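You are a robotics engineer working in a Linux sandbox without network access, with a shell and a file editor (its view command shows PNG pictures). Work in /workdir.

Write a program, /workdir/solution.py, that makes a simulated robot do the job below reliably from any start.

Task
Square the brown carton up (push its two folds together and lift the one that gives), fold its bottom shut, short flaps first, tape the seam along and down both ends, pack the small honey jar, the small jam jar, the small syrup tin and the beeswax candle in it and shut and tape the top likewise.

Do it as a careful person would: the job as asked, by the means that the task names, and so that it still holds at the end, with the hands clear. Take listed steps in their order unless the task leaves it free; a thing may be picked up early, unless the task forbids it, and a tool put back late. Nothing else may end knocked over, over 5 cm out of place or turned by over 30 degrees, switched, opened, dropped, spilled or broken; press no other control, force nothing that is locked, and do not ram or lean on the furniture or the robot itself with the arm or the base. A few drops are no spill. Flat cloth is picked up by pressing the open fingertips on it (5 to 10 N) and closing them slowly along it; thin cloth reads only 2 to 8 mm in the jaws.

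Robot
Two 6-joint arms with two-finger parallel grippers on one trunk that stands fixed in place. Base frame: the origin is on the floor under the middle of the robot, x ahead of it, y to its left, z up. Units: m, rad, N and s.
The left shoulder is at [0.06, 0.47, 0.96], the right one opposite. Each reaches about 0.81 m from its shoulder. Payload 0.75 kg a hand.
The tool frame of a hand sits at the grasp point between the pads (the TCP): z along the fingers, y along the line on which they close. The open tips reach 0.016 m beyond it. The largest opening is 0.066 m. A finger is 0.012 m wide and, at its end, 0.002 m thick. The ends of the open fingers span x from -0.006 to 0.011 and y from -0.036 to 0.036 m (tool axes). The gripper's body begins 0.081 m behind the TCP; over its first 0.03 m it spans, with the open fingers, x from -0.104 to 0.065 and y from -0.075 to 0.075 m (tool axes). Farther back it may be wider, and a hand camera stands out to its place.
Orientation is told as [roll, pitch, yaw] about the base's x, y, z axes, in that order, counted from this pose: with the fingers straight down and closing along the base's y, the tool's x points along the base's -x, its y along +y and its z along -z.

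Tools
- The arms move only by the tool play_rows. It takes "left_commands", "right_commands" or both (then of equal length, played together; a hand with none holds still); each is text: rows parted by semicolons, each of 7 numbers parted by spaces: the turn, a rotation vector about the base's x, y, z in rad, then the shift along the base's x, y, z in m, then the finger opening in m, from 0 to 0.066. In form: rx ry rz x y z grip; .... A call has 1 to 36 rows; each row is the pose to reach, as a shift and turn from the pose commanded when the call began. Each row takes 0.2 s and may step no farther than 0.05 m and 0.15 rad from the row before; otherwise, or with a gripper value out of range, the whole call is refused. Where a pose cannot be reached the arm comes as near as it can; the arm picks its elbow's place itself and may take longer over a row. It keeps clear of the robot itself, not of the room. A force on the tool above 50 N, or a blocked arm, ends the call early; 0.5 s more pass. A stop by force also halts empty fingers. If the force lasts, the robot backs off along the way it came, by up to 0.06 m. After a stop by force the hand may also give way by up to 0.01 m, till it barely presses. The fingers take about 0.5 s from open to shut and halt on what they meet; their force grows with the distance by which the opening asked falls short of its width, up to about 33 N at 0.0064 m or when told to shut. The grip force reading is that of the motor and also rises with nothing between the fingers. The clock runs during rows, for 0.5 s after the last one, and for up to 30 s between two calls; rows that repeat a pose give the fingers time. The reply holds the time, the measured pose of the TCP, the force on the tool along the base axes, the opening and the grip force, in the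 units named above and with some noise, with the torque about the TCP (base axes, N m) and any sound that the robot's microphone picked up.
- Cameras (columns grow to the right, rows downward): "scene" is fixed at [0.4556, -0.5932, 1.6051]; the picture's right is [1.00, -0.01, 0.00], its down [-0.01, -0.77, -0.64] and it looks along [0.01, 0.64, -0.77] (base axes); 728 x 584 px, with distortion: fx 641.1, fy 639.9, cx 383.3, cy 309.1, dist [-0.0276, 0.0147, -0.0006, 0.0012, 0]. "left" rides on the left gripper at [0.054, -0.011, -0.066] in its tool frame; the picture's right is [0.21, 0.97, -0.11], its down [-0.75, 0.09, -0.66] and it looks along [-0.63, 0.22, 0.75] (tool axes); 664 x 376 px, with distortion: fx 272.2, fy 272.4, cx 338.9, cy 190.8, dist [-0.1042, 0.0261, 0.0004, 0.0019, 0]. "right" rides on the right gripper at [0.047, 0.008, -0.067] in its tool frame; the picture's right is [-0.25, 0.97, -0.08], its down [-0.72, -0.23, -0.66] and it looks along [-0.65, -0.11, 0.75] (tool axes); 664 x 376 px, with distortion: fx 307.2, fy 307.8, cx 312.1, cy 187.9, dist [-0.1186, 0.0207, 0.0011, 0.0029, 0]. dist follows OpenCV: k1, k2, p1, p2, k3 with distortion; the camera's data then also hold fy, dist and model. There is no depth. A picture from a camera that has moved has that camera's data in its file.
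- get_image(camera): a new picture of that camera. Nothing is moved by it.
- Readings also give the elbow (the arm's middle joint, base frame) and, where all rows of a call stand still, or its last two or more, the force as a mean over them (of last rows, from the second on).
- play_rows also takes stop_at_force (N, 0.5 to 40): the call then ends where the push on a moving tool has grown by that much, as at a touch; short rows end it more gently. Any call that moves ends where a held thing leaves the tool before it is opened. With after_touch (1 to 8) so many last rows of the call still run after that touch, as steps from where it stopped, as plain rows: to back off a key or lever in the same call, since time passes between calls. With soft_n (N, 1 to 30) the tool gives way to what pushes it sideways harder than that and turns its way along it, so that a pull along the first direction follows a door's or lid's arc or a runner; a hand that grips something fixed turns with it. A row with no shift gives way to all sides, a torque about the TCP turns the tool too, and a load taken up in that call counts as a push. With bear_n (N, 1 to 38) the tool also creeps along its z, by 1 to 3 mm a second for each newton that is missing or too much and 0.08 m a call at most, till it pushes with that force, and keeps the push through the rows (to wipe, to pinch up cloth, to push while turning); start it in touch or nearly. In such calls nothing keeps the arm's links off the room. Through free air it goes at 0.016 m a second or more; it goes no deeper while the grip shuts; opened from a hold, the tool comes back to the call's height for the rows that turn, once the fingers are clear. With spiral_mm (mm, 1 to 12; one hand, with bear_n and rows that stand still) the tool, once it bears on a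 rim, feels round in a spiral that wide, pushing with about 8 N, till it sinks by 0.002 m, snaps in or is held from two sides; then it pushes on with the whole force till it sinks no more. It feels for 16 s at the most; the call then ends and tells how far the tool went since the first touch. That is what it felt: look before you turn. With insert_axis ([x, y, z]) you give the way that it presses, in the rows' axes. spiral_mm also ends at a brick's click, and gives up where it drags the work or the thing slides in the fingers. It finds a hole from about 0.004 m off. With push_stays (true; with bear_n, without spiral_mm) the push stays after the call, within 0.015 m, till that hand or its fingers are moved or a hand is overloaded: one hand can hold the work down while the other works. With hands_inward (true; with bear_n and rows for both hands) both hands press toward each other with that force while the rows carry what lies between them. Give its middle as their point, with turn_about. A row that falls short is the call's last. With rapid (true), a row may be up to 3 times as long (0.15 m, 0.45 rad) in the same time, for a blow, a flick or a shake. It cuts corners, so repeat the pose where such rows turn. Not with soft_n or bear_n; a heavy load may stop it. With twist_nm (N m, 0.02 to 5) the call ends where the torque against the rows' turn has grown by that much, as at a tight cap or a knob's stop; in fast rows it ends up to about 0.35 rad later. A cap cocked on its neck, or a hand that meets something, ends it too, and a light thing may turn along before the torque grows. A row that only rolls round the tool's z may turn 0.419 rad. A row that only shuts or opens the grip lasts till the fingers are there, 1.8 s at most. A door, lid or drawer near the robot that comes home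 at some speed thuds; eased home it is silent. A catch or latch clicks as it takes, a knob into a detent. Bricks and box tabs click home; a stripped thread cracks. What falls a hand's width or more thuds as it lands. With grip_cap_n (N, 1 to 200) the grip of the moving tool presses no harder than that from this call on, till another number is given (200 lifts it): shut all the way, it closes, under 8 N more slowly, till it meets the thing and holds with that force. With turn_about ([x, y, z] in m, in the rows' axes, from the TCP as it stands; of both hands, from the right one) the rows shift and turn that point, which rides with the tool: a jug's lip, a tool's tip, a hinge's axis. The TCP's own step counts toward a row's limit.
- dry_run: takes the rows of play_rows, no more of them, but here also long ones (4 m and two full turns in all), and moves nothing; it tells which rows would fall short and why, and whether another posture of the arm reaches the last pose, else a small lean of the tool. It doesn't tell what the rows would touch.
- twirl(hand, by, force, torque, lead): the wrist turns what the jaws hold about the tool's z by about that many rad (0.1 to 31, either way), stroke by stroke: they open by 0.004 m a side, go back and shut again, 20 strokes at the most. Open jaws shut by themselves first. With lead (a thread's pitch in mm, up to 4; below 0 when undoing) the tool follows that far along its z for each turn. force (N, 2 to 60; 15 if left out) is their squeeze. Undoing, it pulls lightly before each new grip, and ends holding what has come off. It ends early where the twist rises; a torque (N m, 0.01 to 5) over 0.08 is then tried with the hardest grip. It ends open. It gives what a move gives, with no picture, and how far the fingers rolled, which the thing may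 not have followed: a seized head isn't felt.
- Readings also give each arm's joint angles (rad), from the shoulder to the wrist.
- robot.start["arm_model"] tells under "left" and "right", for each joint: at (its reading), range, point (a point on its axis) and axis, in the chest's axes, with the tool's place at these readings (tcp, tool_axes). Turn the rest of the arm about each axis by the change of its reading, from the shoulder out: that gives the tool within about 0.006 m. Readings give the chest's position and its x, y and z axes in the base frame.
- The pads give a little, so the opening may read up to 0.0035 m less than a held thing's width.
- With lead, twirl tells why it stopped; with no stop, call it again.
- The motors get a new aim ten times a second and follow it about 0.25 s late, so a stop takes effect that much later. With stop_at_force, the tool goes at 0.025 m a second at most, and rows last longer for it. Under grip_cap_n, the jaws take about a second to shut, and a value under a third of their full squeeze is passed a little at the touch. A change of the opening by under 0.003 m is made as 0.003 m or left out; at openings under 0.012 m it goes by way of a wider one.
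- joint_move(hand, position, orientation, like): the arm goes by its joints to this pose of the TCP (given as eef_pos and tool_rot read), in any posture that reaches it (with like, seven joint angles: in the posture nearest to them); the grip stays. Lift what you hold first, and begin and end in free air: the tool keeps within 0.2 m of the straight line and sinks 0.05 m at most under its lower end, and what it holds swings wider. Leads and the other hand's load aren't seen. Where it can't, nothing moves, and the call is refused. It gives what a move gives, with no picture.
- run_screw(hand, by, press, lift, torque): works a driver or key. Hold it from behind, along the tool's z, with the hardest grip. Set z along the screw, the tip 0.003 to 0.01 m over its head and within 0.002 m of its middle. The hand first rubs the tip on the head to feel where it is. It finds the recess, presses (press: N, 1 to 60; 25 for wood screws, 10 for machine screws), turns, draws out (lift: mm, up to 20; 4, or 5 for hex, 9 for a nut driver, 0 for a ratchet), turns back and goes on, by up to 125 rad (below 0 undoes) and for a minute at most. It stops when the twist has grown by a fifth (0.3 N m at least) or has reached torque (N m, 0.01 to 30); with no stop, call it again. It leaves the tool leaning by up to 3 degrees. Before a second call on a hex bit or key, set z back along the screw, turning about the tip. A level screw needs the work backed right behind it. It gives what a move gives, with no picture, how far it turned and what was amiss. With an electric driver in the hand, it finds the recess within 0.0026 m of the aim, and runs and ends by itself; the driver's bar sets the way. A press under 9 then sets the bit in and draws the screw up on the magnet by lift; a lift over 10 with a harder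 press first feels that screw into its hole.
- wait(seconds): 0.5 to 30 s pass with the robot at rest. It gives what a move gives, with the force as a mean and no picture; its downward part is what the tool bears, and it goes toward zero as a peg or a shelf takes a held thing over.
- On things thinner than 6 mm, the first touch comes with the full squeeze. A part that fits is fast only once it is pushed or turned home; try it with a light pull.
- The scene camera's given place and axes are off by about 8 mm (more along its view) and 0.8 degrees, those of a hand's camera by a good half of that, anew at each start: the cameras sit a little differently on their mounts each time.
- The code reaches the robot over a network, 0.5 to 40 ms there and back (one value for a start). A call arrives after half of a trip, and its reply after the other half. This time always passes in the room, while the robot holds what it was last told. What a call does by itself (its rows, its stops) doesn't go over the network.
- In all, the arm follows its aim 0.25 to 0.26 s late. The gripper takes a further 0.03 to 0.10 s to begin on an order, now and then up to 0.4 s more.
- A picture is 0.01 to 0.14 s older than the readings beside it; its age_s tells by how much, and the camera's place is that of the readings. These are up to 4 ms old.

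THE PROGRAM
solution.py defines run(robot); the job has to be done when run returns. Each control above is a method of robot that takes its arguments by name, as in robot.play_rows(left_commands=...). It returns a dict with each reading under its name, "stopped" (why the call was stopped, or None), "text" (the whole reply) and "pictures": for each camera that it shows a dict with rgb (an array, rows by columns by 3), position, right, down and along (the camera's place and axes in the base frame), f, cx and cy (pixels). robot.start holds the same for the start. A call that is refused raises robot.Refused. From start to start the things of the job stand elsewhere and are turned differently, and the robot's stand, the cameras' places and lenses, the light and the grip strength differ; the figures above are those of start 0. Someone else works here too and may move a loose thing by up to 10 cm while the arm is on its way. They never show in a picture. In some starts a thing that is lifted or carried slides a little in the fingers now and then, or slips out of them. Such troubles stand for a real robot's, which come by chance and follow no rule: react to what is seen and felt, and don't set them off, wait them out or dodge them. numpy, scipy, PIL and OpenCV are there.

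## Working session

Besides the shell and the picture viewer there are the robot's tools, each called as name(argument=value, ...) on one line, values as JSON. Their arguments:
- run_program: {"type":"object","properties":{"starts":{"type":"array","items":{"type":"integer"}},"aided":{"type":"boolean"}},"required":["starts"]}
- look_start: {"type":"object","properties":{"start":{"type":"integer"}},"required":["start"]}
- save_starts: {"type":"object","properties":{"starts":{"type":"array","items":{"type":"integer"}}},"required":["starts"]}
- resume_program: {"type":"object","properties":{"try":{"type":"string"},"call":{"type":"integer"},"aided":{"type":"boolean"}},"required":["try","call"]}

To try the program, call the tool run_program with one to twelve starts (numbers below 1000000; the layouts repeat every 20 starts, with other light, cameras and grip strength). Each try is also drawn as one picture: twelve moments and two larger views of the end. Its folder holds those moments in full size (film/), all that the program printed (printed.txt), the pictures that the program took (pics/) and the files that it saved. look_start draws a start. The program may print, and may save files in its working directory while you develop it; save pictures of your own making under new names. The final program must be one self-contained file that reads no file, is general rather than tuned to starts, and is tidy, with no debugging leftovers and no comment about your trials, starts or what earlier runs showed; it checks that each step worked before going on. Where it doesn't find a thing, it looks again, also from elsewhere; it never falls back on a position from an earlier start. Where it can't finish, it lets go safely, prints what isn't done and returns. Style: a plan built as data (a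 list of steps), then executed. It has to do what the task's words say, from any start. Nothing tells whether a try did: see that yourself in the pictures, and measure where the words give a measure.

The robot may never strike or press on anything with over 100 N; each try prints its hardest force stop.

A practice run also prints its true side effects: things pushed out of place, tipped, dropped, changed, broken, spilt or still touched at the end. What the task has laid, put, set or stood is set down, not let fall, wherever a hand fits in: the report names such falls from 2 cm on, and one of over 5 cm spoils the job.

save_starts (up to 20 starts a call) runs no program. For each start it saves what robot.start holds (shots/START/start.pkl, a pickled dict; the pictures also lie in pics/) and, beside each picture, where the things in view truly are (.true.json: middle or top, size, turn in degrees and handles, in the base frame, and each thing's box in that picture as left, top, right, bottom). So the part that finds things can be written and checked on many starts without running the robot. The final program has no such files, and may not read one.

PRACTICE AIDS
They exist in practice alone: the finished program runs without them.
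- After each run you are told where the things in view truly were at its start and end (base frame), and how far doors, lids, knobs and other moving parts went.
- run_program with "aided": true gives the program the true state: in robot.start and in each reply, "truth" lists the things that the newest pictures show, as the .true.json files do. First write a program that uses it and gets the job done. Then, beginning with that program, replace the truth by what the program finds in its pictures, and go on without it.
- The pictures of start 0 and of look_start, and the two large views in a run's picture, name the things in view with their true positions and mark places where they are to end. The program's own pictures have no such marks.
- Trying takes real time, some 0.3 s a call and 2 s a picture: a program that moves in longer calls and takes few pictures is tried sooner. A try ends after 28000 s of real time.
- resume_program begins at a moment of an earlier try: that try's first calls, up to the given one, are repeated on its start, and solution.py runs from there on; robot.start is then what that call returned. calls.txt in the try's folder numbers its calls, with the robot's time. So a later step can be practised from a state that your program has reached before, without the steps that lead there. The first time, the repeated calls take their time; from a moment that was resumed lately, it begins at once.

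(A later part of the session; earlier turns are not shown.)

```bash
cd /workdir/dev; sed -n 1,420p p7_job.py
```

```text
# ---------------------------------------------------------------- the job

# Where the carton is worked on: the azimuth of its seam and the y of its middle.
MIDWAY, ACROSS, ASLANT = (90, 0.0), (90, -0.04), (133, -0.07)
# For each try at the flat carton: the push on its folds, and how much higher than usual the left and the right hand meet them.
SQUEEZES = ((22, -0.001, 0), (26, -0.002, 0.002), (26, 0, -0.002), (30, -0.003, 0), (30, 0.001, 0.003))
# The posture in which the right wrist bends through to its other side, with the gun hanging nose down.
GUN_UP = vec(0.0, -0.05, 1.85, 0, 0.3, -0.5)
GUN_READY = GUN_UP * (1, 1, 1, 1, -1, 1)
# Places in the carton that the left short flap passes when it is folded in.
SLOTS = ((0.034, -0.07), (-0.03, -0.052), (0.036, 0.003), (-0.034, 0.011))


def path_of(arm, beats):
    return [point for beat in beats.values() for point in beat.get(arm, ())]


def apart(frame, other):
    """How far the carton's ends move from one frame to the other."""
    return max(norm(frame @ end - other @ end) for end in (Y * HALF_LENGTH, Y * -HALF_LENGTH))


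def standing(frame, shear=0.0, on_flaps=True):
    carton = Carton(np.r_[frame.p, rad(heading(frame.R[:, 0]))])
    carton.shear[0], carton.on_flaps = rad(shear), on_flaps
    return carton


class Job(Worker):

    def __init__(self, robot):
        super().__init__(robot)
        self.packed, self.give, self.tape_aim = {}, 0.0, 0.0
        self.views, self.inspected = [], None

    def workplace(self, azimuth, y):
        """A frame on the table for the carton, its seam at this azimuth, as near to the robot as the table's edge allows."""
        for x in np.arange(0.41, 0.53, 0.005):
            frame = Pose((x, y, self.level), spin(Z, azimuth - 90))
            if self.table.distance(frame @ ring(0.095, -0.1)).max() < 0:
                break
        return frame

    def squaring(self, x, stop_turn=0, pry_turn=0, pry_tilt=32):
        """The moves that open the flat carton out; x is where along the folds the hands work."""
        left, right = self.arms
        frame = self.flat.frame @ Pose(X * x)

        def stop(y, z):
            return frame @ Pose((0, y, z), aim(-90 + stop_turn, 42, -90))

        def pry(y, z, angle=0):
            return frame @ Pose((0, y, z), aim(90 + pry_turn, np.interp(angle, (55, 116), (32, pry_tilt)), 90)) @ Pose(Y * OPEN / 2)

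        def lift(*stages):
            return [pry(-0.12 - radius * math.cos(rad(angle)), CARD + radius * math.sin(rad(angle)), angle) for angle, radius in stages]

        return {"ready": {left: [(stop(0.127, 0.03), 0.0)], right: [(pry(-0.296, 0.03), OPEN)]},
                "down": {left: [stop(0.127, 0.002)], right: [pry(-0.296, 0.0102)]},
                "touch": {left: [stop(0.122, 0.002)], right: [pry(-0.289, 0.0102)]},
                "crack": {left: [stop(0.122, 0.002)], right: lift((8, 0.169), (16, 0.169), (24, 0.169))},
                "lift": {left: [stop(0.123, 0.002)], right: lift((40, 0.169), (55, 0.169))},
                "erect": {left: [stop(0.125, 0.001)], right: lift((70, 0.16), (82, 0.159), (96, 0.158))},
                "give way": {left: [stop(0.155, 0.04), (stop(0.27, 0.12), OPEN)]},
                "overbend": {right: lift((106, 0.157), (116, 0.157), (125, 0.159), (131, 0.161), (131, 0.161), (131, 0.161),
                                         (122, 0.17), (109, 0.176), (96, 0.18), (88, 0.21))}}

    def crack_open(self, beats, force, *rises):
        """Pushes the folds together at the level of their creases and lifts the right one, if it gives."""
        left, right = self.arms

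        def squeeze(name, push):
            inward = unit(beats[name][right][-1] @ (Y * -OPEN / 2) - beats[name][left][-1].p)
            self.go({arm: [arm.pressing(pose, (inward * arm.side - Z * 0.18) * push) + Z * trims[arm] for pose in path + path[-1:]]
                     for arm, path in beats[name].items()}, step=0.007); self.say(name, F=self.flat.frame)
            return ((left.pose.p - right.pose @ (Y * -OPEN / 2)) @ self.flat.frame.R)[1:]

        trims = dict(zip(self.arms, rises))
        for name, push in [("down", 0)] * 2 + [("touch", 0)] * 2:
            squeeze(name, push)
            for arm, rise in zip(self.arms, rises):
                trims[arm] += 0.8 * (beats[name][arm][0].p[2] + rise - arm.pose.p[2])
        squeeze("touch", 4)
        span = norm(squeeze("touch", force))
        if abs(span - 0.411) > 0.01:
            raise Trouble("a hand has missed its fold")
        given = span - norm(squeeze("crack", force)); note("span %.4f given %.4f" % (span, given))
        if given < 0.003:
            squeeze("touch", 7)
            squeeze("down", 0)
            raise Trouble("the fold does not give")
        if given > 0.022 or abs(norm(squeeze("lift", 7) - (0.24, 0)) - 0.171) > 0.009:
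            raise Trouble("a hand has slipped off its fold")

    def square_up(self):
        left, right = self.arms
        if self.attempt:
            views, self.carton = self.look("scene"), None
            for arm, place in itertools.product(self.arms, (*HIGH_LOOKS[:3], REST)):
                self.travel(arm, mirrored(arm, *place), OPEN)
                views += self.look(arm)
            self.find_flat(views, 100)
        x, *pry = self.easiest(right, lambda x, *pry: path_of(right, self.squaring(x, 0, *pry)),
                               variants((0, -0.025, 0.025), (0, 12, -12, 24, -24), (32, 45, 58)))
        stop = self.easiest(left, lambda *stop: path_of(left, self.squaring(x, *stop)), variants((0, 12, -12, 24, 36)))
        beats = self.squaring(x, *stop, *pry)
        self.make_room({arm: path_of(arm, beats) for arm in self.arms},
                       np.c_[self.flat.frame @ stroke((-0.12, 0.12, 0.02), (0.12, 0.12, 0.02), 16), [0.02] * 16])
        self.mark("parked")
        for arm, [(pose, opening)] in beats["ready"].items():
            self.travel(arm, pose, opening)
        self.crack_open(beats, *SQUEEZES[self.attempt])
        flat, self.flat.place = self.flat.frame, None
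        for name, beat in list(beats.items())[5:]:
            self.go(beat, step=0.03 if name == "give way" else 0.014); self.say(name, F=flat)
        self.carton = standing(flat @ Pose(Y * -0.049), -25)
        self.carton.lying = True

    def working_room(self):
        """Balls that cover the table where the carton is worked on."""
        spots = lattice(np.linspace(-0.07, 0.07, 4), np.linspace(-0.17, 0.17, 8), [0.04]).reshape(-1, 3)
        frames = [self.workplace(azimuth, y) for azimuth, y in stroke(MIDWAY, ASLANT, 3)]
        return np.vstack([np.c_[frame @ spots, np.full(len(spots), 0.045)] for frame in frames]
                         + [self.sweep(arm, path)[1] for arm, path in self.flipping(frames[0], frames[0]).items()])

    def make_room(self, paths, *more):
        """Sets aside what stands in the way of the hands' paths, of more balls or of later work."""
        wanted = np.vstack([self.sweep(arm, path)[1] for arm, path in paths.items()] + [self.working_room(), *more])
        for item in self.in_the_way(wanted):
            if item is not self.gun:
                self.set_aside(item, wanted)

    def track(self, views):
        """Fits the model of the carton to the views; tells whether they show it."""
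        fit, carton = fit_carton(self.carton, views, 4)
        if fit < 0.6 or apart(carton.frame, self.carton.frame) > 0.035:
            fit, carton = max((fit, carton), fit_carton(self.carton, views, 11), key=lambda result: result[0])
        if fit > 0.48:
            self.carton = carton
        self.fit = fit
        return fit > 0.48

    def inspect(self, *arms):
        """Looks at the carton, each hand toward its own end wall, and brings the model of it up to date."""
        if self.inspected == self.reply["clock"]:
            return
        target, self.views = self.carton.frame @ (Z * 0.015), []
        for distance, spread, pitch in ((0.38, 38, 45), (0.43, 55, 60)):
            for arm in arms or self.arms:
                inward = heading(self.carton.frame.R[:, 1] * -arm.side)
                self.views += self.look_at(arm, target, distance, np.clip(heading(target - arm.shoulder), inward - spread, inward + spread), pitch)
            self.views += self.look("scene")
            if self.track(self.views):
                self.inspected = self.reply["clock"]
                return
        raise Trouble("the carton is not to be seen as it should be")

    def expect(self, shear, *flaps):
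        """Checks that the carton is no more out of square than that, and that each flap's angle is within its range."""
        self.inspect(*(arm for arm in self.arms if not arm.has_card))
        if abs(deg(self.carton.shear[0])) > shear:
            raise Trouble("the carton is not square")
        for name, angle, (low, high) in zip(("far", "left", "near", "right"), np.degrees(self.carton.flaps), flaps):
            if not low <= angle <= high:
                raise Trouble(f"the {name} flap stands at {angle:.0f} degrees")

    def work(self, paths, tag, step=0.012):
        self.go({arm: path + path[-1:] for arm, path in paths.items()}, step=step, turn=0.1); self.peek(tag)

    def pinch(self, arm, pose, opening, *then):
        self.travel(arm, backed(pose, 0.05), opening)
        self.go({arm: [pose, pose, *then] + [0.0] * 4}, step=0.015); self.say("pinch %.4f" % arm.width, [arm], F=self.carton.frame)
        if not arm.has_card:
            raise Trouble("the fingers missed the flap")

    def let_go(self, arm):
        self.go({arm: [0.03] * 3 + [backed(arm.goal, 0.05)]}, step=0.02)

    def stand_up(self):
        """Takes the lying carton by its upper bottom flap and tips it onto its top flaps; the hand keeps hold of it."""
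        self.inspect()
        right, lying = self.right, self.carton
        foot = lying.hinge(2)[0] - Z * (2 * HALF_HEIGHT + FLAP)

        def tipping(tilt, y, azimuth):
            grip = Pose(lying.on_flap(0, 0, FLAP - 0.028, 0, -0.04) - foot, aim(90, tilt))
            start = Pose(lying.frame @ foot, table_frame(lying.place).R)
            end = self.workplace(azimuth, y) @ Pose(foot * (1, 1, 0) - lying.skew)
            path = [start.blend(end, share) @ Pose(Z * lift, spin(Y, angle - 90)) @ grip for angle, share, lift in
                    ((20, 0, 0), (35, 0.2, 0.02), (50, 0.55, 0.02), (65, 0.9, 0.015), (75, 1.05, 0.008), (83, 1.03, 0.002), (90, 1, 0))]
            astride = Pose(lying.frame @ (grip.p + foot), path[0].R)
            return [backed(astride, 0.05), astride, *path, backed(path[-1], 0.05)]

        tilt, y, azimuth = self.easiest(right, tipping, variants((20, 10, 30, 0), (-0.04, -0.06, -0.09, -0.12), (100, 90)))
        _, astride, raised, *path, _ = tipping(tilt, y, azimuth)
        self.pinch(right, astride, OPEN, 0.016, 0.016, raised)
        self.carton = standing(self.workplace(azimuth, y) @ Pose(lying.skew * -0.65), deg(lying.shear[0]) * 0.65)
        try:
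            self.work({right: path}, "tipped")
            self.inspect(self.left)
        except Trouble:
            self.carton = lying
            raise

    def bending(self, arm, side, path, extra=0.0):
        """Aims that move the fingertips along the path over a flap with the push that its crease takes."""
        frame = self.carton.frame
        return [arm.pressing(pose, frame.R @ self.carton.resistance(side, frame.inv() @ pose.p, extra)) for pose in path]

    def against(self, arm, hold, side, path):
        """Aims that keep the pinching hand at its hold while the other one bends a flap along the path."""
        frame = self.carton.frame
        return [arm.pressing(hold, frame.R @ self.carton.resistance(side, frame.inv() @ pose.p) * (-0.7, -0.7, 0)) for pose in path]

    def drag(self, target, again):
        """Draws the carton over the table to the target frame by a long flap; the fuller it is, the more it trails the hand.

        The nearer hand is preferred, and when it is done again, the one whose end has stayed behind.
        """
        def preference(arm):
            end = Y * HALF_LENGTH * arm.side
            return -norm(start @ end - target @ end) if again else norm(arm.shoulder - start.p)

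        carton, start = self.carton, self.carton.frame
        shares = np.linspace(0, 1 + 0.005 * len(self.packed) / max(apart(start, target), 0.06), 6)
        for arm, side in itertools.product(sorted(self.arms, key=preference), (2, 0)):
            def dragging(tilt, roll):
                path = [start.blend(target, share) @ carton.grip(side, deg(carton.flaps[side]), arm.side, tilt, roll) for share in (*shares, 1)]
                return [backed(path[0], 0.05), *path, backed(path[-1], 0.05)]

            others = [solid for number, solid in enumerate(carton.solids()) if number != 4 + side]
            choices = [choice for choice in variants((30, 40, 20, 50, 60), (0, 180)) if gap(hand_balls(dragging(*choice)[1], 0.03), others) > 0]
            with contextlib.suppress(Trouble):
                _, *path, _ = dragging(*self.easiest(arm, dragging, choices))
                break
        else:
            raise Trouble("no hand can draw the carton to its workplace")
        self.pinch(arm, path[0], 0.03); note("easiest", "packing - drag d")
        carton.place = np.r_[target.p[:2], self.level, rad(heading(target.R[:, 0]))]
        self.work({arm: path}, "dragged", 0.01)
        self.let_go(arm)

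    def bring(self, station, leeway):
        """Makes sure that the carton stands near enough to a workplace."""
        target = standing(self.workplace(*station), 0, self.carton.on_flaps).frame
        for again in range(4):
            self.inspect()
            if apart(self.carton.frame, target) < leeway + 0.003 * again:
                return
            self.drag(target, again)
        raise Trouble("the carton does not stay at its workplace")

    def fold_first(self):
        """With the right hand holding the far flap, pushes the carton square and folds the left short flap so far in that it stays down."""
        left, right = self.arms
        if not right.has_card:
            self.bring(ACROSS, 0.03)

            def gripped(tilt):
                pose = self.carton.frame @ self.carton.grip(0, deg(self.carton.flaps[0]), -1, tilt)
                return [backed(pose, 0.05), pose]

            self.pinch(right, gripped(*self.easiest(right, gripped, variants((20, 30, 40, 48))))[1], 0.05)
        self.inspect(left)
        clearance = 0.03 + HALF_WIDTH * abs(math.tan(self.carton.shear[0]))
        carton, hold = standing(table_frame(self.carton.place) @ Pose(self.carton.skew), 0, self.carton.on_flaps), right.goal
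        carton.flaps = self.carton.flaps

        def push(angle, off=0.003):
            reach, tilt, x = (np.interp(angle, (22, 60, 92, 112, 145), values) for values in
                              ((0.066, 0.066, 0.06, 0.046, 0.038), (52, 52, 62, 48, 21), (0.032, 0.028, 0.028, 0.01, 0.002)))
            return carton.frame @ Pose(carton.on_flap(1, angle, reach, off, -x), aim(-90, tilt))

        self.travel(left, push(0, clearance), OPEN)
        self.carton = carton
        self.work({left: [push(0)]}, "square")
        for angles, opening, extra in (((15, 30), OPEN, 0), ((45, 60, 75, 90), 0.056, 0), ((105, 120, 133, 145), 0.05, 0), ((145,), 0.05, 0.15)):
            path = [push(angle) for angle in angles]
            self.work({left: [(pose, opening) for pose in self.bending(left, 1, path, extra)], right: self.against(right, hold, 1, path)}, "first", 0.01)
        self.work({left: [push(120), push(90), push(80, 0.04)], right: [hold]}, "off", 0.02)
        carton.flaps[1] = rad(84)
        self.let_go(right)

    def fold_long(self):
        """The left hand turns the far flap over the short ones, which the right hand presses down by turns; then the near flap follows."""
        left, right = self.arms
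        self.bring(ACROSS, 0.05); self.mark("across")
        carton = self.carton
        frame = carton.frame

        def gripped(tilt, *angles):
            return [frame @ carton.grip(0, angle, 1, tilt, 180) for angle in angles or (0, 25, 50, 74)]

        def short(side, angle, reach, x=0.013):
            return frame @ Pose(carton.on_flap(side, angle, reach, 0.003) + X * x, spin(X, 16) @ spin(-Y, 15) @ aim(-25, 0))

        def far(turn, tilt):
            return [frame @ Pose(carton.on_flap(0, angle, 0.045, off, -0.02), aim(turn, tilt)) for angle, off in ((72, 0.05), (72, 0.003), (90, 0.003))]

        def near(turn, tilt):
            return [frame @ Pose(carton.on_flap(2, angle, np.interp(angle, (45, 90), (0.068, 0.052)), 0.003), aim(turn, tilt))
                    for angle in np.linspace(deg(carton.flaps[2]) - 15, 90, 8)]

        tilt, = self.easiest(left, gripped, variants((62, 70, 55)))
        hold, = gripped(tilt, deg(carton.flaps[0]))
        self.pinch(left, hold, 0.04)
        first, *path = [short(3, angle, np.interp(angle, (30, 70), (0.056, 0.066)), 0.045) for angle in np.linspace(deg(carton.flaps[3]) - 30, 96, 7)]
        self.travel(right, first, 0.0)
        path.append(short(3, 96, 0.06))
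        self.work({right: self.bending(right, 3, path), left: self.against(left, hold, 3, path)}, "short held")
        self.work({left: gripped(tilt, 12, 24)}, "far 20")
        for side, angle in ((1, 40), (3, 52)):
            self.work({right: [short(4 - side, 55, 0.072), short(side, 55, 0.072), right.pressing(short(side, 92, 0.072), Z * -4)]}, "short held")
            self.work({left: gripped(tilt, angle - 7, angle)}, "far 40")
        self.go({right: [backed(short(3, 92, 0.072), 0.11)]})
        self.work({left: gripped(tilt, 60, 74)}, "far 75")
        carton.flaps[[0, 1, 3]] = np.radians([72, 88, 88])
        over, *flat = far(*self.easiest(right, far, variants((103, 90, 115), (38, 45, 30))))
        self.travel(right, over)
        self.work({right: [flat[0], right.pressing(flat[0], Z * -5)]}, "taken")
        self.work({left: [(*gripped(tilt, 70), 0.012)] * 2 + [backed(*gripped(tilt, 70), 0.06)]}, "left out", 0.015)
        self.work({right: [right.pressing(flat[1], Z * -22)]}, "far 90")
        carton.flaps[[0, 1, 3]] = rad(90)
        first, *path = near(*self.easiest(left, near, variants((-40, -25, -55), (36, 28, 20))))
        self.travel(left, first, 0.0)
        self.work({left: self.bending(left, 2, path[:3])}, "near 30")
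        self.work({left: self.bending(left, 2, path[3:]) + [left.pressing(path[-1], Z * -9)]}, "near 90")
        self.go({left: [path[-1] + Z * 0.085], right: [flat[1], flat[1] + Z * 0.085]}, step=0.015)
        carton.flaps[:] = np.radians([50, 87, 50, 87]); self.peek("folded")

    # ------------------------------------------------------------ taping

    def take_gun(self):
        right = self.right

        def grasp():
            ways = [way[1:] for way in self.grasps(self.gun) if way[1] is right]
            if not ways:
                raise Trouble("the right hand cannot get at the tape gun")
            return ways[0]

        self.pick(self.gun, grasp)
        self.go({right: [self.hoisted()]}, step=0.01)
        self.travel(right, right.place(GUN_UP))
        self.swing(right, right.place(GUN_READY), GUN_READY)

    def return_gun(self):
        right = self.right
        if right.q[4] < 0:
            self.travel(right, right.place(GUN_READY))
            self.swing(right, right.place(GUN_UP), GUN_UP)
        if self.gun.place is None:
            self.shift_gun(0)
            self.travel(right, self.hoisted()); self.gunsay("hoisted %.4f" % (right.width - self.held[right][2]), Pose())
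            self.put(right, self.gun.home)

    def hoisted(self):
        """The hand's pose so high over the gun's place that its nose is free however it sags; from now on the arm allows for that."""
        right, held, home = self.right, self.held[self.right][1], self.gun.home
        right.bulk = np.vstack([carried(self.gun.balls, held @ self.gun.sagged(angle)) for angle in (0, 22, 45)])
        return home @ held.inv() + (Z * 0.17 + (right.shoulder - home.p) * (0.06, 0.06, 0))

    def straighten_gun(self, top):
        """The heavy gun sags in the jaws when it is lifted; now that it hangs, a left fingertip pushes it back by its side plate."""
        left, right = self.arms
        self.travel(right, self.gun_at(top, 0.03, 0.09, 20))
        held = self.held[right][1]

        def nudge(turn, tilt):
            return [Pose(right.pose @ held @ self.gun.sagged(angle) @ self.gun.plate, top.R @ aim(turn, tilt)) for angle in (55, 40, 25, 10, 0)]

        first, *path = nudge(*self.easiest(left, nudge, variants((-130, -120), (75, 85, 65))))
        self.travel(left, first, 0.0); self.gunsay("sagged", top)
        self.work({left: path}, "nudged", 0.01)
        self.settle({left: path[-1]}); self.gunsay("straight", top); self.peek("settled")
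        self.go({left: [backed(path[-2], 0.06)]})
        right.bulk, self.held[right], self.give = carried(self.gun.balls, held), (self.gun, held, right.width), 0.0

    def gun_at(self, top, y, z, lean):
        """The hand's pose that has the roller's axis at (y, z) over the seam, the handle leading by the lean."""
        nose_down = spin(-X, lean) @ np.column_stack([-Z, -Y, -X])
        return top @ Pose((self.tape_aim, y, z), nose_down) @ Pose(-self.gun.roller) @ self.held[self.right][1].inv()

    def roller_over(self, top):
        return top.inv() @ self.right.pose @ self.held[self.right][1] @ self.gun.roller

    def shift_gun(self, give, slide=0.0):
        """Takes note that the gun stands turned in the jaws by that much; it walks out of them a little as it turns."""
        gun, held, width = self.held[self.right]
        turn, self.give, pivot = give - self.give, give, held.inv().p
        self.held[self.right] = gun, held @ Pose(pivot, spin(Z, turn)) @ Pose(X * (slide + 0.00027 * abs(turn)) - pivot), width

    def roll(self, top, stations, push=np.zeros(3)):
        """Takes the roller through the stations (y, z, lean) with a push; tells whether tape was heard to come off the roll.

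        A push on a wall may turn the gun in the jaws; how far shows in how much they are pried apart.
        """
        right = self.right
        _, held, width = self.held[right]
        path = [right.pressing(self.gun_at(top, *station), top.R @ push, held @ self.gun.roller) for station in stations]
        self.heard = ""
        self.go({right: path + path[-1:]}, step=0.008, turn=0.07)
        self.shift_gun(math.copysign(np.interp(right.width - width, (0.0002, 0.001, 0.0042, 0.0083, 0.014), (0, 5, 16, 23.5, 32)), -stations[-1][0])); self.gunsay("roll", top)
        return "rip" in self.heard

    def run_wall(self, top, first, *stations):
        """Presses the roller on an end wall just hard enough for the tape to take, and rolls it along; returns at which y."""
        force, inward = 4.5, Y * -np.sign(first[0])
        for _ in range(9):
            give = self.give
            if self.roll(top, [first], inward * force) or force > 8:
                break
            force += 2 * (abs(self.give - give) < 2)
        for station in stations:
            self.roll(top, [station], inward * force)
        felt = self.roller_over(top)[1]
        self.shift_gun(0)
        return felt
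```

```bash
cd /workdir/dev; sed -n 420,620p p7_job.py; cat p8_plan.py; cat dj.py
```

```text
        return felt

    def lay_tape(self):
        """Lays one strip up the right end wall, along the seam and down the left end wall, and tears it off."""
        left, right = self.arms
        self.inspect(left)
        top, end = self.carton.frame @ Pose(Z * (HALF_HEIGHT + CARD / 2)), HALF_LENGTH + 0.014

        def astride(turn, tilt):
            return [top @ Pose((0, 0.02, z), aim(-90 + turn, tilt)) for z in (0.075, 0.02, 0.002)]

        def behind(tilt):
            return [top @ Pose((x, y, z), aim(-130, tilt)) for x, y, z in ((0.15, 0.06, 0.05), (0.035, -0.02, 0.03), (0.03, -0.02, 0.002))]

        self.straighten_gun(top)
        self.travel(right, self.gun_at(top, -end - 0.04, -0.03, -50))
        over, lower, hold = astride(*self.easiest(left, astride, variants((0, -12), (45, 38, 30))))
        self.travel(left, over, OPEN)
        self.work({left: [lower, (hold, 0.04), left.pressing(hold, Z * -22)]}, "held")
        self.carton.flaps[:] = rad(90); self.mark("start")
        wall = self.run_wall(top, *stroke((-end, -0.036, -50), (-end, -0.002, -50), 3))
        top = top @ Pose(Y * np.clip(wall + end, -0.003, 0.012))
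        self.roll(top, [(-end - 0.012, 0.012, -45), (-end + 0.003, 0.036, -20), (-0.107, 0.034, 0)])
        self.roll(top, [(-0.107, 0.012, 0)], Z * -8)
        if self.roller_over(top)[2] < 0.002:
            raise Trouble("the roller has missed the top")
        self.shift_gun(self.give, self.roller_over(top)[2] - 0.012)
        self.roll(top, stroke((-0.107, 0.012, 0), (-0.04, 0.012, 0), 3), Z * -8)
        aside, lower, hold_again = behind(*self.easiest(left, behind, variants((45, 52, 38, 60))))
        self.go({left: [hold, over, (aside, 0.0)]}, step=0.02)
        self.roll(top, stroke((-0.04, 0.012, 0), (0.12, 0.012, 28), 7), Z * -8)
        self.roll(top, [(0.124, 0.034, 35), (end, 0.036, 60), (end + 0.015, 0.01, 65), (end + 0.012, -0.006, 65)])
        self.work({left: [lower, hold_again, left.pressing(hold_again, Z * -22)]}, "again", step=0.02)
        self.run_wall(top, *stroke((end, -0.006, 65), (end, -0.048, 65), 3))
        self.roll(top, [(0.16, -0.048, 60), (0.17, -0.04, 30), (0.17, 0.07, 30)])
        self.go({left: [hold_again, lower, aside]}, step=0.02)

    def tape(self):
        if not self.attempt:
            self.tape_aim = 0.005
        if self.right not in self.held:
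            self.bring(ASLANT, 0.06 if self.carton.taped else 0.025); self.mark("aslant")
            self.travel(self.left, mirrored(self.left, *REST))
            self.take_gun(); self.mark("gun")
        self.lay_tape()
        self.carton.taped = True; self.mark("laid")
        self.return_gun()

    def check_tape(self):
        """Checks that tape lies over the whole seam and down both ends; if it lies to one side, a next strip is aimed better."""
        self.inspect()
        taped, shown = tape_seen(self.carton, self.views)
        self.tape_aim -= np.sum(taped * ACROSS_SEAM) / max(taped.sum(), 60); note("tape", "".join(".#"[int(a)] if b else " " for a, b in zip(taped[:, 12], shown[:, 12])), "aim %.4f" % self.tape_aim)
        taped, shown = taped[:, len(ACROSS_SEAM) // 2], shown[:, len(ACROSS_SEAM) // 2]
        self.carton.taped = taped.mean() > 0.3
        if (shown & ~taped).any() or taped.mean() < 0.7:
            raise Trouble("the tape has gaps")

    # ------------------------------------------------------------ turning over and packing

    def flipping(self, start, end):
        """The paths on which the level fingers clamp the end walls, lift the carton and roll it half a turn."""
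        stages = [(start, 0.109, 0, 0.03), (start, 0.109, 0, 0), *((start.blend(end, turn / 180), 0.195, turn, 0) for turn in range(0, 181, 15)),
                  (end, 0.082, 180, 0), (end, 0.092, 180, 0.025)]
        return {arm: [foot @ Pose((0, arm.side * (HALF_LENGTH + 0.002 + off), height),
                                  aim(-90 * arm.side, 90 if turn < 180 else 86, 180 + arm.side * (turn - 25)))
                      for foot, height, turn, off in stages] for arm in self.arms}

    def carry(self, paths, opening, force, carton):
        """Clamps the carton between both hands at the paths' second poses and lets go of it at their last but one."""
        self.make_room(paths)
        for arm, path in paths.items():
            self.travel(arm, path[0], opening)
        self.settle({arm: path[0] for arm, path in paths.items()}, 0.003, 1)
        inward = [unit(b.p - a.p) for a, b in zip(paths[self.left], paths[self.right])][1:]
        self.work({arm: [path[1], arm.pressing(path[1], inward[0] * arm.side * force)] for arm, path in paths.items()}, "clamped")
        self.carton = carton
        self.work({arm: [arm.pressing(pose, way * arm.side * force) for pose, way in zip(path[1:-1], inward)] for arm, path in paths.items()}, "carried")
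        self.go({arm: path[-2:] for arm, path in paths.items()}, step=0.01)

    def turn_over(self):
        """Swivels the carton between the hands till both can clamp it, and rolls it onto its taped bottom."""
        self.inspect()
        if heading(self.carton.frame.R[:, 1]) > 100:
            start, paths = self.carton.frame, {}
            for arm in self.arms:
                def swivelling(tilt, lean):
                    hand = spin(-Y, lean) @ aim(-90 * arm.side, tilt)
                    return [start.blend(Pose(start.p), share) @ Pose((0, arm.side * (HALF_LENGTH + out), 0.018), hand)
                            for share, out in ((0, 0.03), *((i / 4, 0.006) for i in range(5)), (1, 0.03))]

                paths[arm] = swivelling(*self.easiest(arm, swivelling, variants((52, 42, 32), (0, 15, -15, 30))))
            swivelled = copy.deepcopy(self.carton)
            swivelled.place[3] = 0
            self.carry(paths, OPEN, 0, swivelled)
            self.inspect(); self.mark("across")
        end = self.workplace(*MIDWAY)
        self.carry(self.flipping(table_frame(self.carton.place), end), 0.05, 10, standing(end, 0, False))

    def flare(self):
        """Bends both long flaps a little outward, so that a hand passes between them."""
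        self.bring(ACROSS, 0.06)
        carton, paths = self.carton, {}
        for arm, side in zip(self.arms, (2, 0)):
            def flaring(tilt, turn):
                stages = [(angle, 0.066) for angle in (deg(carton.flaps[side]) + 22, -10, -36, -36, 5)] + [(10, 0.11)]
                return [carton.frame @ Pose(carton.on_flap(side, *stage, -0.004), aim(turn - 90 * arm.side, tilt)) for stage in stages]

            paths[arm] = flaring(*self.easiest(arm, flaring, variants((38, 30, 44), (0, -15, -30))))
            self.travel(arm, paths[arm][0], 0.0)
        self.work(paths, "flared")
        carton.flaps[LONG_FLAPS] = rad(-11)

    def packing(self, item, limit=4.0):
        """A grasp of the item, and a frame in a free slot at which that hand can set it down."""
        floor = self.carton.frame @ Pose(Z * (1.5 * CARD - HALF_HEIGHT))
        walls = self.carton.solids()
        others = [part.solid(floor @ place) for other, place in self.packed.items() for part in other.parts]
        slots = [slot for slot in SLOTS[:2 if len(self.packed) < 2 else 4] if all(norm(place.p[:2] - slot) > 0.03 for place in self.packed.values())]
        kinds = {(arm, *grip.R[2].round(2), width): (cost, arm, grip, width) for cost, arm, grip, width in self.grasps(item)[::-1]}
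        options = []
        for (cost, arm, grip, width), slot, azimuth in itertools.product(kinds.values(), slots, range(0, 360, 15)):
            place = Pose((*slot, 0), spin(Z, azimuth - heading(grip.R[:, 2])))
            pose = floor @ place @ grip
            slack = min(ease(arm, pose + Z * rise) for rise in (0, 0.1, 0.21))
            if slack > 0.04 and gap(carried(item.balls, floor @ place), others) > 0:
                balls = np.vstack([hand_balls(pose + Z * rise, width + 0.008) for rise in np.arange(0, 0.1, 0.015)])
                tightness = 200 * max(0, 0.016 - gap(balls, walls)) + 30 * max(0, 0.005 - gap(balls, others))
                if tightness < limit:
                    options.append((cost + tightness + max(0, 0.3 - slack), (gap(balls, walls), gap(balls, others)), arm, grip, width, floor, place))
        if not options:
            raise Trouble(f"no hand gets the {item.name} into the carton")
        best = min(options, key=lambda option: option[0])
        limit == 4 and note("easiest", "packing %.1f" % best[0], ints(vec(*best[1]) * 1000), best[2].name, ints(best[6].p * 1000))
        return best[2:]

    def shift_for(self, plan, side):
        """Leaves the carton where it is or draws it to where the plan works out, toward that side if it can; tells whether it does."""
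        here = self.carton.place
        for y in (None, *vec(0.06, 0.09, 0.02, -0.02, -0.06, -0.09) * side):
            station = (90, y) if y else None
            if station:
                self.carton.place = np.r_[self.workplace(*station).p, 0]
            try:
                plan()
            except Trouble:
                continue
            finally:
                self.carton.place = here
            if station:
                self.bring(station, 0.02)
            return True
        return False

    def pack(self, item):
        side = np.sign(item.place[1])
        self.inspect()
        if not any(self.shift_for(lambda: self.packing(item, limit), side) for limit in (1.2, 2.2)):
            wanted = np.c_[[self.workplace(90, 0.09 * side).p, item.frame.p], (0.15, 0.02)]
            self.shift_for(lambda: self.parking(item, wanted), -side)
            self.set_aside(item, wanted)
            self.shift_for(lambda: self.packing(item, 2.2), side)
        arm, _, _, floor, place = self.pick(item, lambda: self.packing(item))
        pose = floor @ place @ self.held[arm][1].inv()
        self.travel(self.other(arm), mirrored(self.other(arm), *REST))
        self.travel(arm, pose + Z * 0.21)
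        self.go({arm: [pose + Z * 0.09] * 2}, step=0.02)
        self.settle({arm: pose + Z * 0.09}, 0.002, 2)
        self.put(arm, floor @ place)
        self.packed[item], item.place = place, None
        self.go({arm: [pose + Z * 0.18]})

    def check_packed(self, item):
        """Checks that the item is to be seen in the carton."""
        self.inspect()

    def clear_hands(self):
        """Takes all push off the hands, sets down what they hold and brings them to rest."""
        for arm in self.arms:
            thing = self.held.get(arm, [None])[0]
            lost = thing and self.has_lost(arm)
            with contextlib.suppress(Trouble):
                self.move({arm: [arm.pose] + [0.03] * 3 * arm.has_card})
                if arm not in self.held and gap(hand_balls(arm.pose, arm.width), self.obstacles()) < 0.01:
                    self.move({arm: [backed(arm.pose, 0.04) + Z * 0.01]}, step=0.015)
            if arm is self.right:
                self.return_gun()
            if arm in self.held:
                self.set_down(arm, thing.home)
            if lost:
                self.seek(thing, arm)
            self.travel(arm, mirrored(arm, *REST), OPEN)


# ---------------------------------------------------------------- the plan

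Step = collections.namedtuple("Step", "name act check tries", defaults=(None, 3))
# Ranges of a flap's angle.
UP, OUT, HALF_DOWN, DOWN_IN = (-45, 30), (-45, 3), (32, 100), (68, 140)


def make_plan(job):
    def shutting(face):
        return [Step(f"fold the {face}'s first short flap", job.fold_first, partial(job.expect, 6, UP, DOWN_IN, UP)),
                Step(f"fold the {face}'s other flaps", job.fold_long, partial(job.expect, 6, HALF_DOWN, DOWN_IN, HALF_DOWN, DOWN_IN)),
                Step(f"tape the {face}", job.tape, job.check_tape)]

    return [Step("find the carton, the things and the tape gun", job.survey),
            Step("square the carton up", job.square_up, partial(job.expect, 60), len(SQUEEZES)),
            Step("stand the carton bottom up", job.stand_up, partial(job.expect, 50)),
            *shutting("bottom"),
            Step("turn the carton over", job.turn_over, partial(job.expect, 8, UP, UP, UP, UP)),
            Step("bend the top's long flaps out", job.flare, partial(job.expect, 8, OUT, UP, OUT, UP)),
            *(Step(f"pack the {item.name}", partial(job.pack, item), partial(job.check_packed, item)) for item in job.items),
            *shutting("top"),
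            Step("take the hands clear", job.clear_hands)]


def succeeds(job, name, *actions):
    """Runs the actions till one of them fails, and tells what went wrong."""
    try:
        for action in filter(None, actions):
            action()
    except (Trouble, job.robot.Refused) as trouble:
        print(f"Could not {name}: {trouble}"); note("TROUBLE", name, trouble, [f.lineno for f in traceback.extract_tb(trouble.__traceback__)][1:])
        return False
    return True


def carry_out(job, step):
    for job.attempt in range(step.tries):
        if succeeds(job, step.name, step.act, step.check):
            return True
        if not any(succeeds(job, "take the hands clear", job.clear_hands) for _ in range(3)):
            break
    return False


def run(robot):
    job = Job(robot)
    undone = list(itertools.dropwhile(partial(carry_out, job), make_plan(job)))
    print("Not done: " + "; ".join(step.name for step in undone) if undone else "The job is done.")


# ======== dev harness
import pickle, io, glob, os, time, traceback
np.set_printoptions(suppress=True, linewidth=200, precision=3)
def tdict(r): return {t["name"].replace("brown carton ", ""): t for t in (r.get("truth") or [])}
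def flat_frame(T):
    a = np.array(T["back wall"]["pivot"]); b = np.array(T["left wall"]["centre"])
    ey = unit((b - a) * [1, 1, 0]); ex = np.cross(ey, Z); o = a + ey * 0.29; o[2] = a[2] - 0.0095
    return Pose(o, np.column_stack([ex, ey, Z]))
def ints(v): return "(" + ",".join("%d" % round(x) for x in v) + ")"
class Pk(pickle.Pickler):
    def persistent_id(s, o):
        if isinstance(o, type) and globals().get(o.__name__) is o and o.__module__ == Pose.__module__: return o.__name__
        if isinstance(o, Spy): return "robot"
class Unpk(pickle.Unpickler):
    def persistent_load(s, n): return None if n == "robot" else globals()[n]
def dumps(o):
    f = io.BytesIO(); Pk(f).dump(o); return f.getvalue()
def loads(b): return Unpk(io.BytesIO(b)).load()
def records(path):
    with open(path, "rb") as f:
        while True:
            try: yield pickle.load(f)
            except EOFError: return
class Spy:
    """wraps the robot: keeps the truth, logs the pictures"""
    def __init__(s, robot): s.r = robot; s.start = robot.start; s.Refused = robot.Refused; s.T = tdict(robot.start); s.first = dict(s.T); s.n = 0; s.fresh = {}
    def __getattr__(s, name):
        def call(**k):
            r = getattr(s.r, name)(**k); s.n += 1; s.fresh = tdict(r); s.T.update(s.fresh); s.first = {**s.T, **s.first}; s.last = r
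            if name != "get_image":
                odd = [l for l in r["text"].split("\n") if not l.startswith(("clock", "left_", "right_", "chest", "left joints", "right joints", "stops so"))]
                if odd: note("TEXT", s.n, " | ".join(odd)[:200])
            return r
        return call
def note(*a):
    with open("notes.txt", "a") as f: print(*a, file=f)
def true_carton(T, M, like):
    """carton model from the truth, with the conventions of the model like"""
    k = {n: M @ np.array(T[n + " wall"]["centre"]) for n in ("left", "right", "back")}; c = (k["left"] + k["right"]) / 2; F = like.frame
    ey = unit(k["left"] - k["right"]); sy = np.sign(ey @ F.R[:, 1]); u = unit(k["back"] - c); su = np.sign(u @ F.R[:, 0])
    C = Carton(np.r_[c[:2], like.place[2], rad(heading(ey * sy) - 90)]); C.on_flaps, C.lying = like.on_flaps, like.lying; C.shear[0] = math.asin(u @ ey * su * sy)
    end = "bottom" if like.on_flaps else "top"; names = [("back", "front")[int(su < 0)], ("left", "right")[int(sy < 0)], ("back", "front")[int(su > 0)], ("left", "right")[int(sy > 0)]]
    C.flaps = np.radians([T.get(f"{n} {end} flap", dict(now=0))["now"] for n in names]); C.dz = c[2] - C.frame.p[2]
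    return C
def cdiff(C, D): return "%s yaw%.0f sh%.0f/%.0f fl%s/%s" % (ints((C.place - D.place)[:3] @ table_frame(D.place).R * 1000), deg(wrap(C.place[3] - D.place[3])), deg(C.shear[0]), deg(D.shear[0]), ints(np.degrees(C.flaps)), ints(np.degrees(D.flaps)))
def harness(Base):
    class DevJob(Base):
        def __init__(s, robot):
            super().__init__(Spy(robot)); s.M = Pose(); s.tag = "start"; s.done = []
            if robot.start["clock"] > 0.5:
                key = np.r_[robot.start["left_eef_pos"], robot.start["right_eef_pos"]]; best = (9, None)
                for f in sorted(glob.glob("/workdir/runs/*/marks.pkl"))[::-1][:80]:
                    for st in records(f):
                        d = norm(st["key"] - key) + 0.00002 * abs(st["clock"] - robot.start["clock"])
                        if d < best[0]: best = (d, st, f)
                spy = s.robot; s.__dict__.update(loads(best[1]["state"])); s.inspected = None; s.robot = spy; spy.T = {**best[1]["T"], **spy.T}; s.take(dict(robot.start, stopped=None))
                print("resumed", best[2].split("/")[-2], best[1]["tag"], "%.4f" % best[0]); assert best[0] < 0.02
        def state(s): return dumps({k: v for k, v in s.__dict__.items() if k not in ("robot", "reply", "views")})
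        def mark(s, tag):
            note("MARK", tag, "call", s.robot.n, "t=%.1f" % s.reply["clock"]); s.tag = tag
            pickle.dump(dict(tag=tag, n=s.robot.n, clock=s.reply["clock"], key=np.r_[s.reply["left_eef_pos"], s.reply["right_eef_pos"]], state=s.state(), T=s.robot.T, reply={k: v for k, v in s.reply.items() if k != "pictures"}), open("marks.pkl", "ab"))
        def look(s, *eyes):
            views = []
            for eye in eyes:
                for v in super().look(eye):
                    views.append(v); p = s.robot.last["pictures"][v.camera.name]
                    pickle.dump(dict(n=s.robot.n, tag=s.tag, cam=v.camera.name, pic={k: x for k, x in p.items() if k != "rgb"}, T=dict(s.robot.T), fresh=list(s.robot.fresh), state=s.state()), open("looks.pkl", "ab"))
            return views
        def true(s, name): return next((t for k, t in s.robot.T.items() if name in k), None)
        def err(s, th):
            t = s.true(th.name)
            if th.place is None: return th.name[:2] + " MISS%.2f" % getattr(th, "score", 0)
            if not t: return th.name[:2] + "?"
            e = th.frame.inv() @ (s.M @ np.array(t["centre"])) * 1000; e[2] = (deg(th.place[3]) - t["yaw"] + 90) % 180 - 90
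            return "%s%.2f/%d%s" % (th.name[:2], th.score, getattr(th, "support", 0), ints(e if len(th.yaws) > 1 else e[:2]))
        def survey(s):
            super().survey()
            if "back wall" in s.robot.T:
                s.M = s.flat.frame @ flat_frame(s.robot.T).inv(); pickle.dump(s.robot.first, open("truth.pkl", "wb"))
                note(ints((s.M @ s.flat.frame.p - s.flat.frame.p) * 1000), ints(s.table.half[:2] * 200), "scene" in s.cameras, *[s.err(t) for t in (s.gun, *s.items)])
        def track(s, views):
            g = s.carton; r = super().track(views)
            try: note("track %.2f" % s.fit, "moved%.0f" % (apart(g.frame, s.carton.frame) * 1000), cdiff(s.carton, true_carton(s.robot.T, s.M, s.carton)) if s.robot.T else cdiff(s.carton, g))
            except KeyError: pass
            return r
        def peek(s, tag):
            s.say(tag, F=s.carton.frame)
            if s.robot.T: note("   ", cdiff(s.carton, true_carton(s.robot.T, s.M, s.carton)).split(" fl")[0])
        def gunsay(s, tag, top):
            R = s.right; held = s.held[R][1]; G = R.pose @ held; g = s.robot.fresh.get("red tape gun"); t = ""
            if g and "handles" in g:
                dc = G.inv() @ (s.M @ np.array(g["centre"])) - Z * 0.029; dh = G.inv() @ (s.M @ np.array(g["handles"][0])) - vec(-.094, -.0168, 0.029); w = np.cross(X, dc - dh) / 0.094
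                D = true_carton(s.robot.T, s.M, s.carton).frame @ Pose(Z * (HALF_HEIGHT + CARD / 2))
                t = "true%s slip%s%s carton%s" % (ints(D.inv() @ (G @ Pose(dc + Z * 0.029, rotv(w)) @ (s.gun.roller - Z * 0.029)) * 1000), ints(dc * 1000), ints(np.degrees(w[1:])), ints(top.inv() @ D.p * 1000))
            note(tag, ints(top.inv() @ (G @ s.gun.roller) * 1000), "F" + ints(R.force @ top.R), t, "g%.0f" % s.give)
        def pick(s, th, choose):
            r = super().pick(th, choose); note("picked", th.name, r[0].name, "w%.3f" % r[0].width, "score %.2f" % th.score, s.reply[r[0].name + "_gripper_force"]); return r
        def find_again(s, th, views, radius):
            ok = super().find_again(th, views, radius); note("again", len(views), ok, s.err(th) if s.robot.T else "%s %.2f" % (th.name, th.score)); return ok
        def angles(s):
            return " ".join("%s=%.0f" % ("".join(w[0] if w != "back" else "k" for w in n.split()[:2]), t["now"]) for n, t in sorted(s.robot.T.items()) if "now" in t and abs(t["now"]) > 1.6 and n not in ("back wall", "right wall"))
        def say(s, tag="", arms=None, F=Pose()):
            note(tag, *["%s%s e%s F%s" % (a.name[0].upper(), ints(F.inv() @ a.pose.p * 1000), ints((a.pose.p - a.goal.p) @ F.R * 1000), ints(a.force @ F.R)) for a in (s.arms if arms is None else arms)], s.angles())
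    return DevJob
TAGS = "survey square_up stand_up fold_first fold_long tape turn_over flare pack:a:0 pack:b:1 pack:c:2 pack:d:3 fold_first:top fold_long:top tape:top clear".split()
def dev_run(robot, last="clear"):
    j = harness(Job)(robot)
    for name, step in zip(TAGS, make_plan(j)):
        if name not in j.done:
            if not carry_out(j, step): print("NOT DONE", name); break
            j.done.append(name); j.mark(name)
        if name == last: print("reached", last); break
    return j
```

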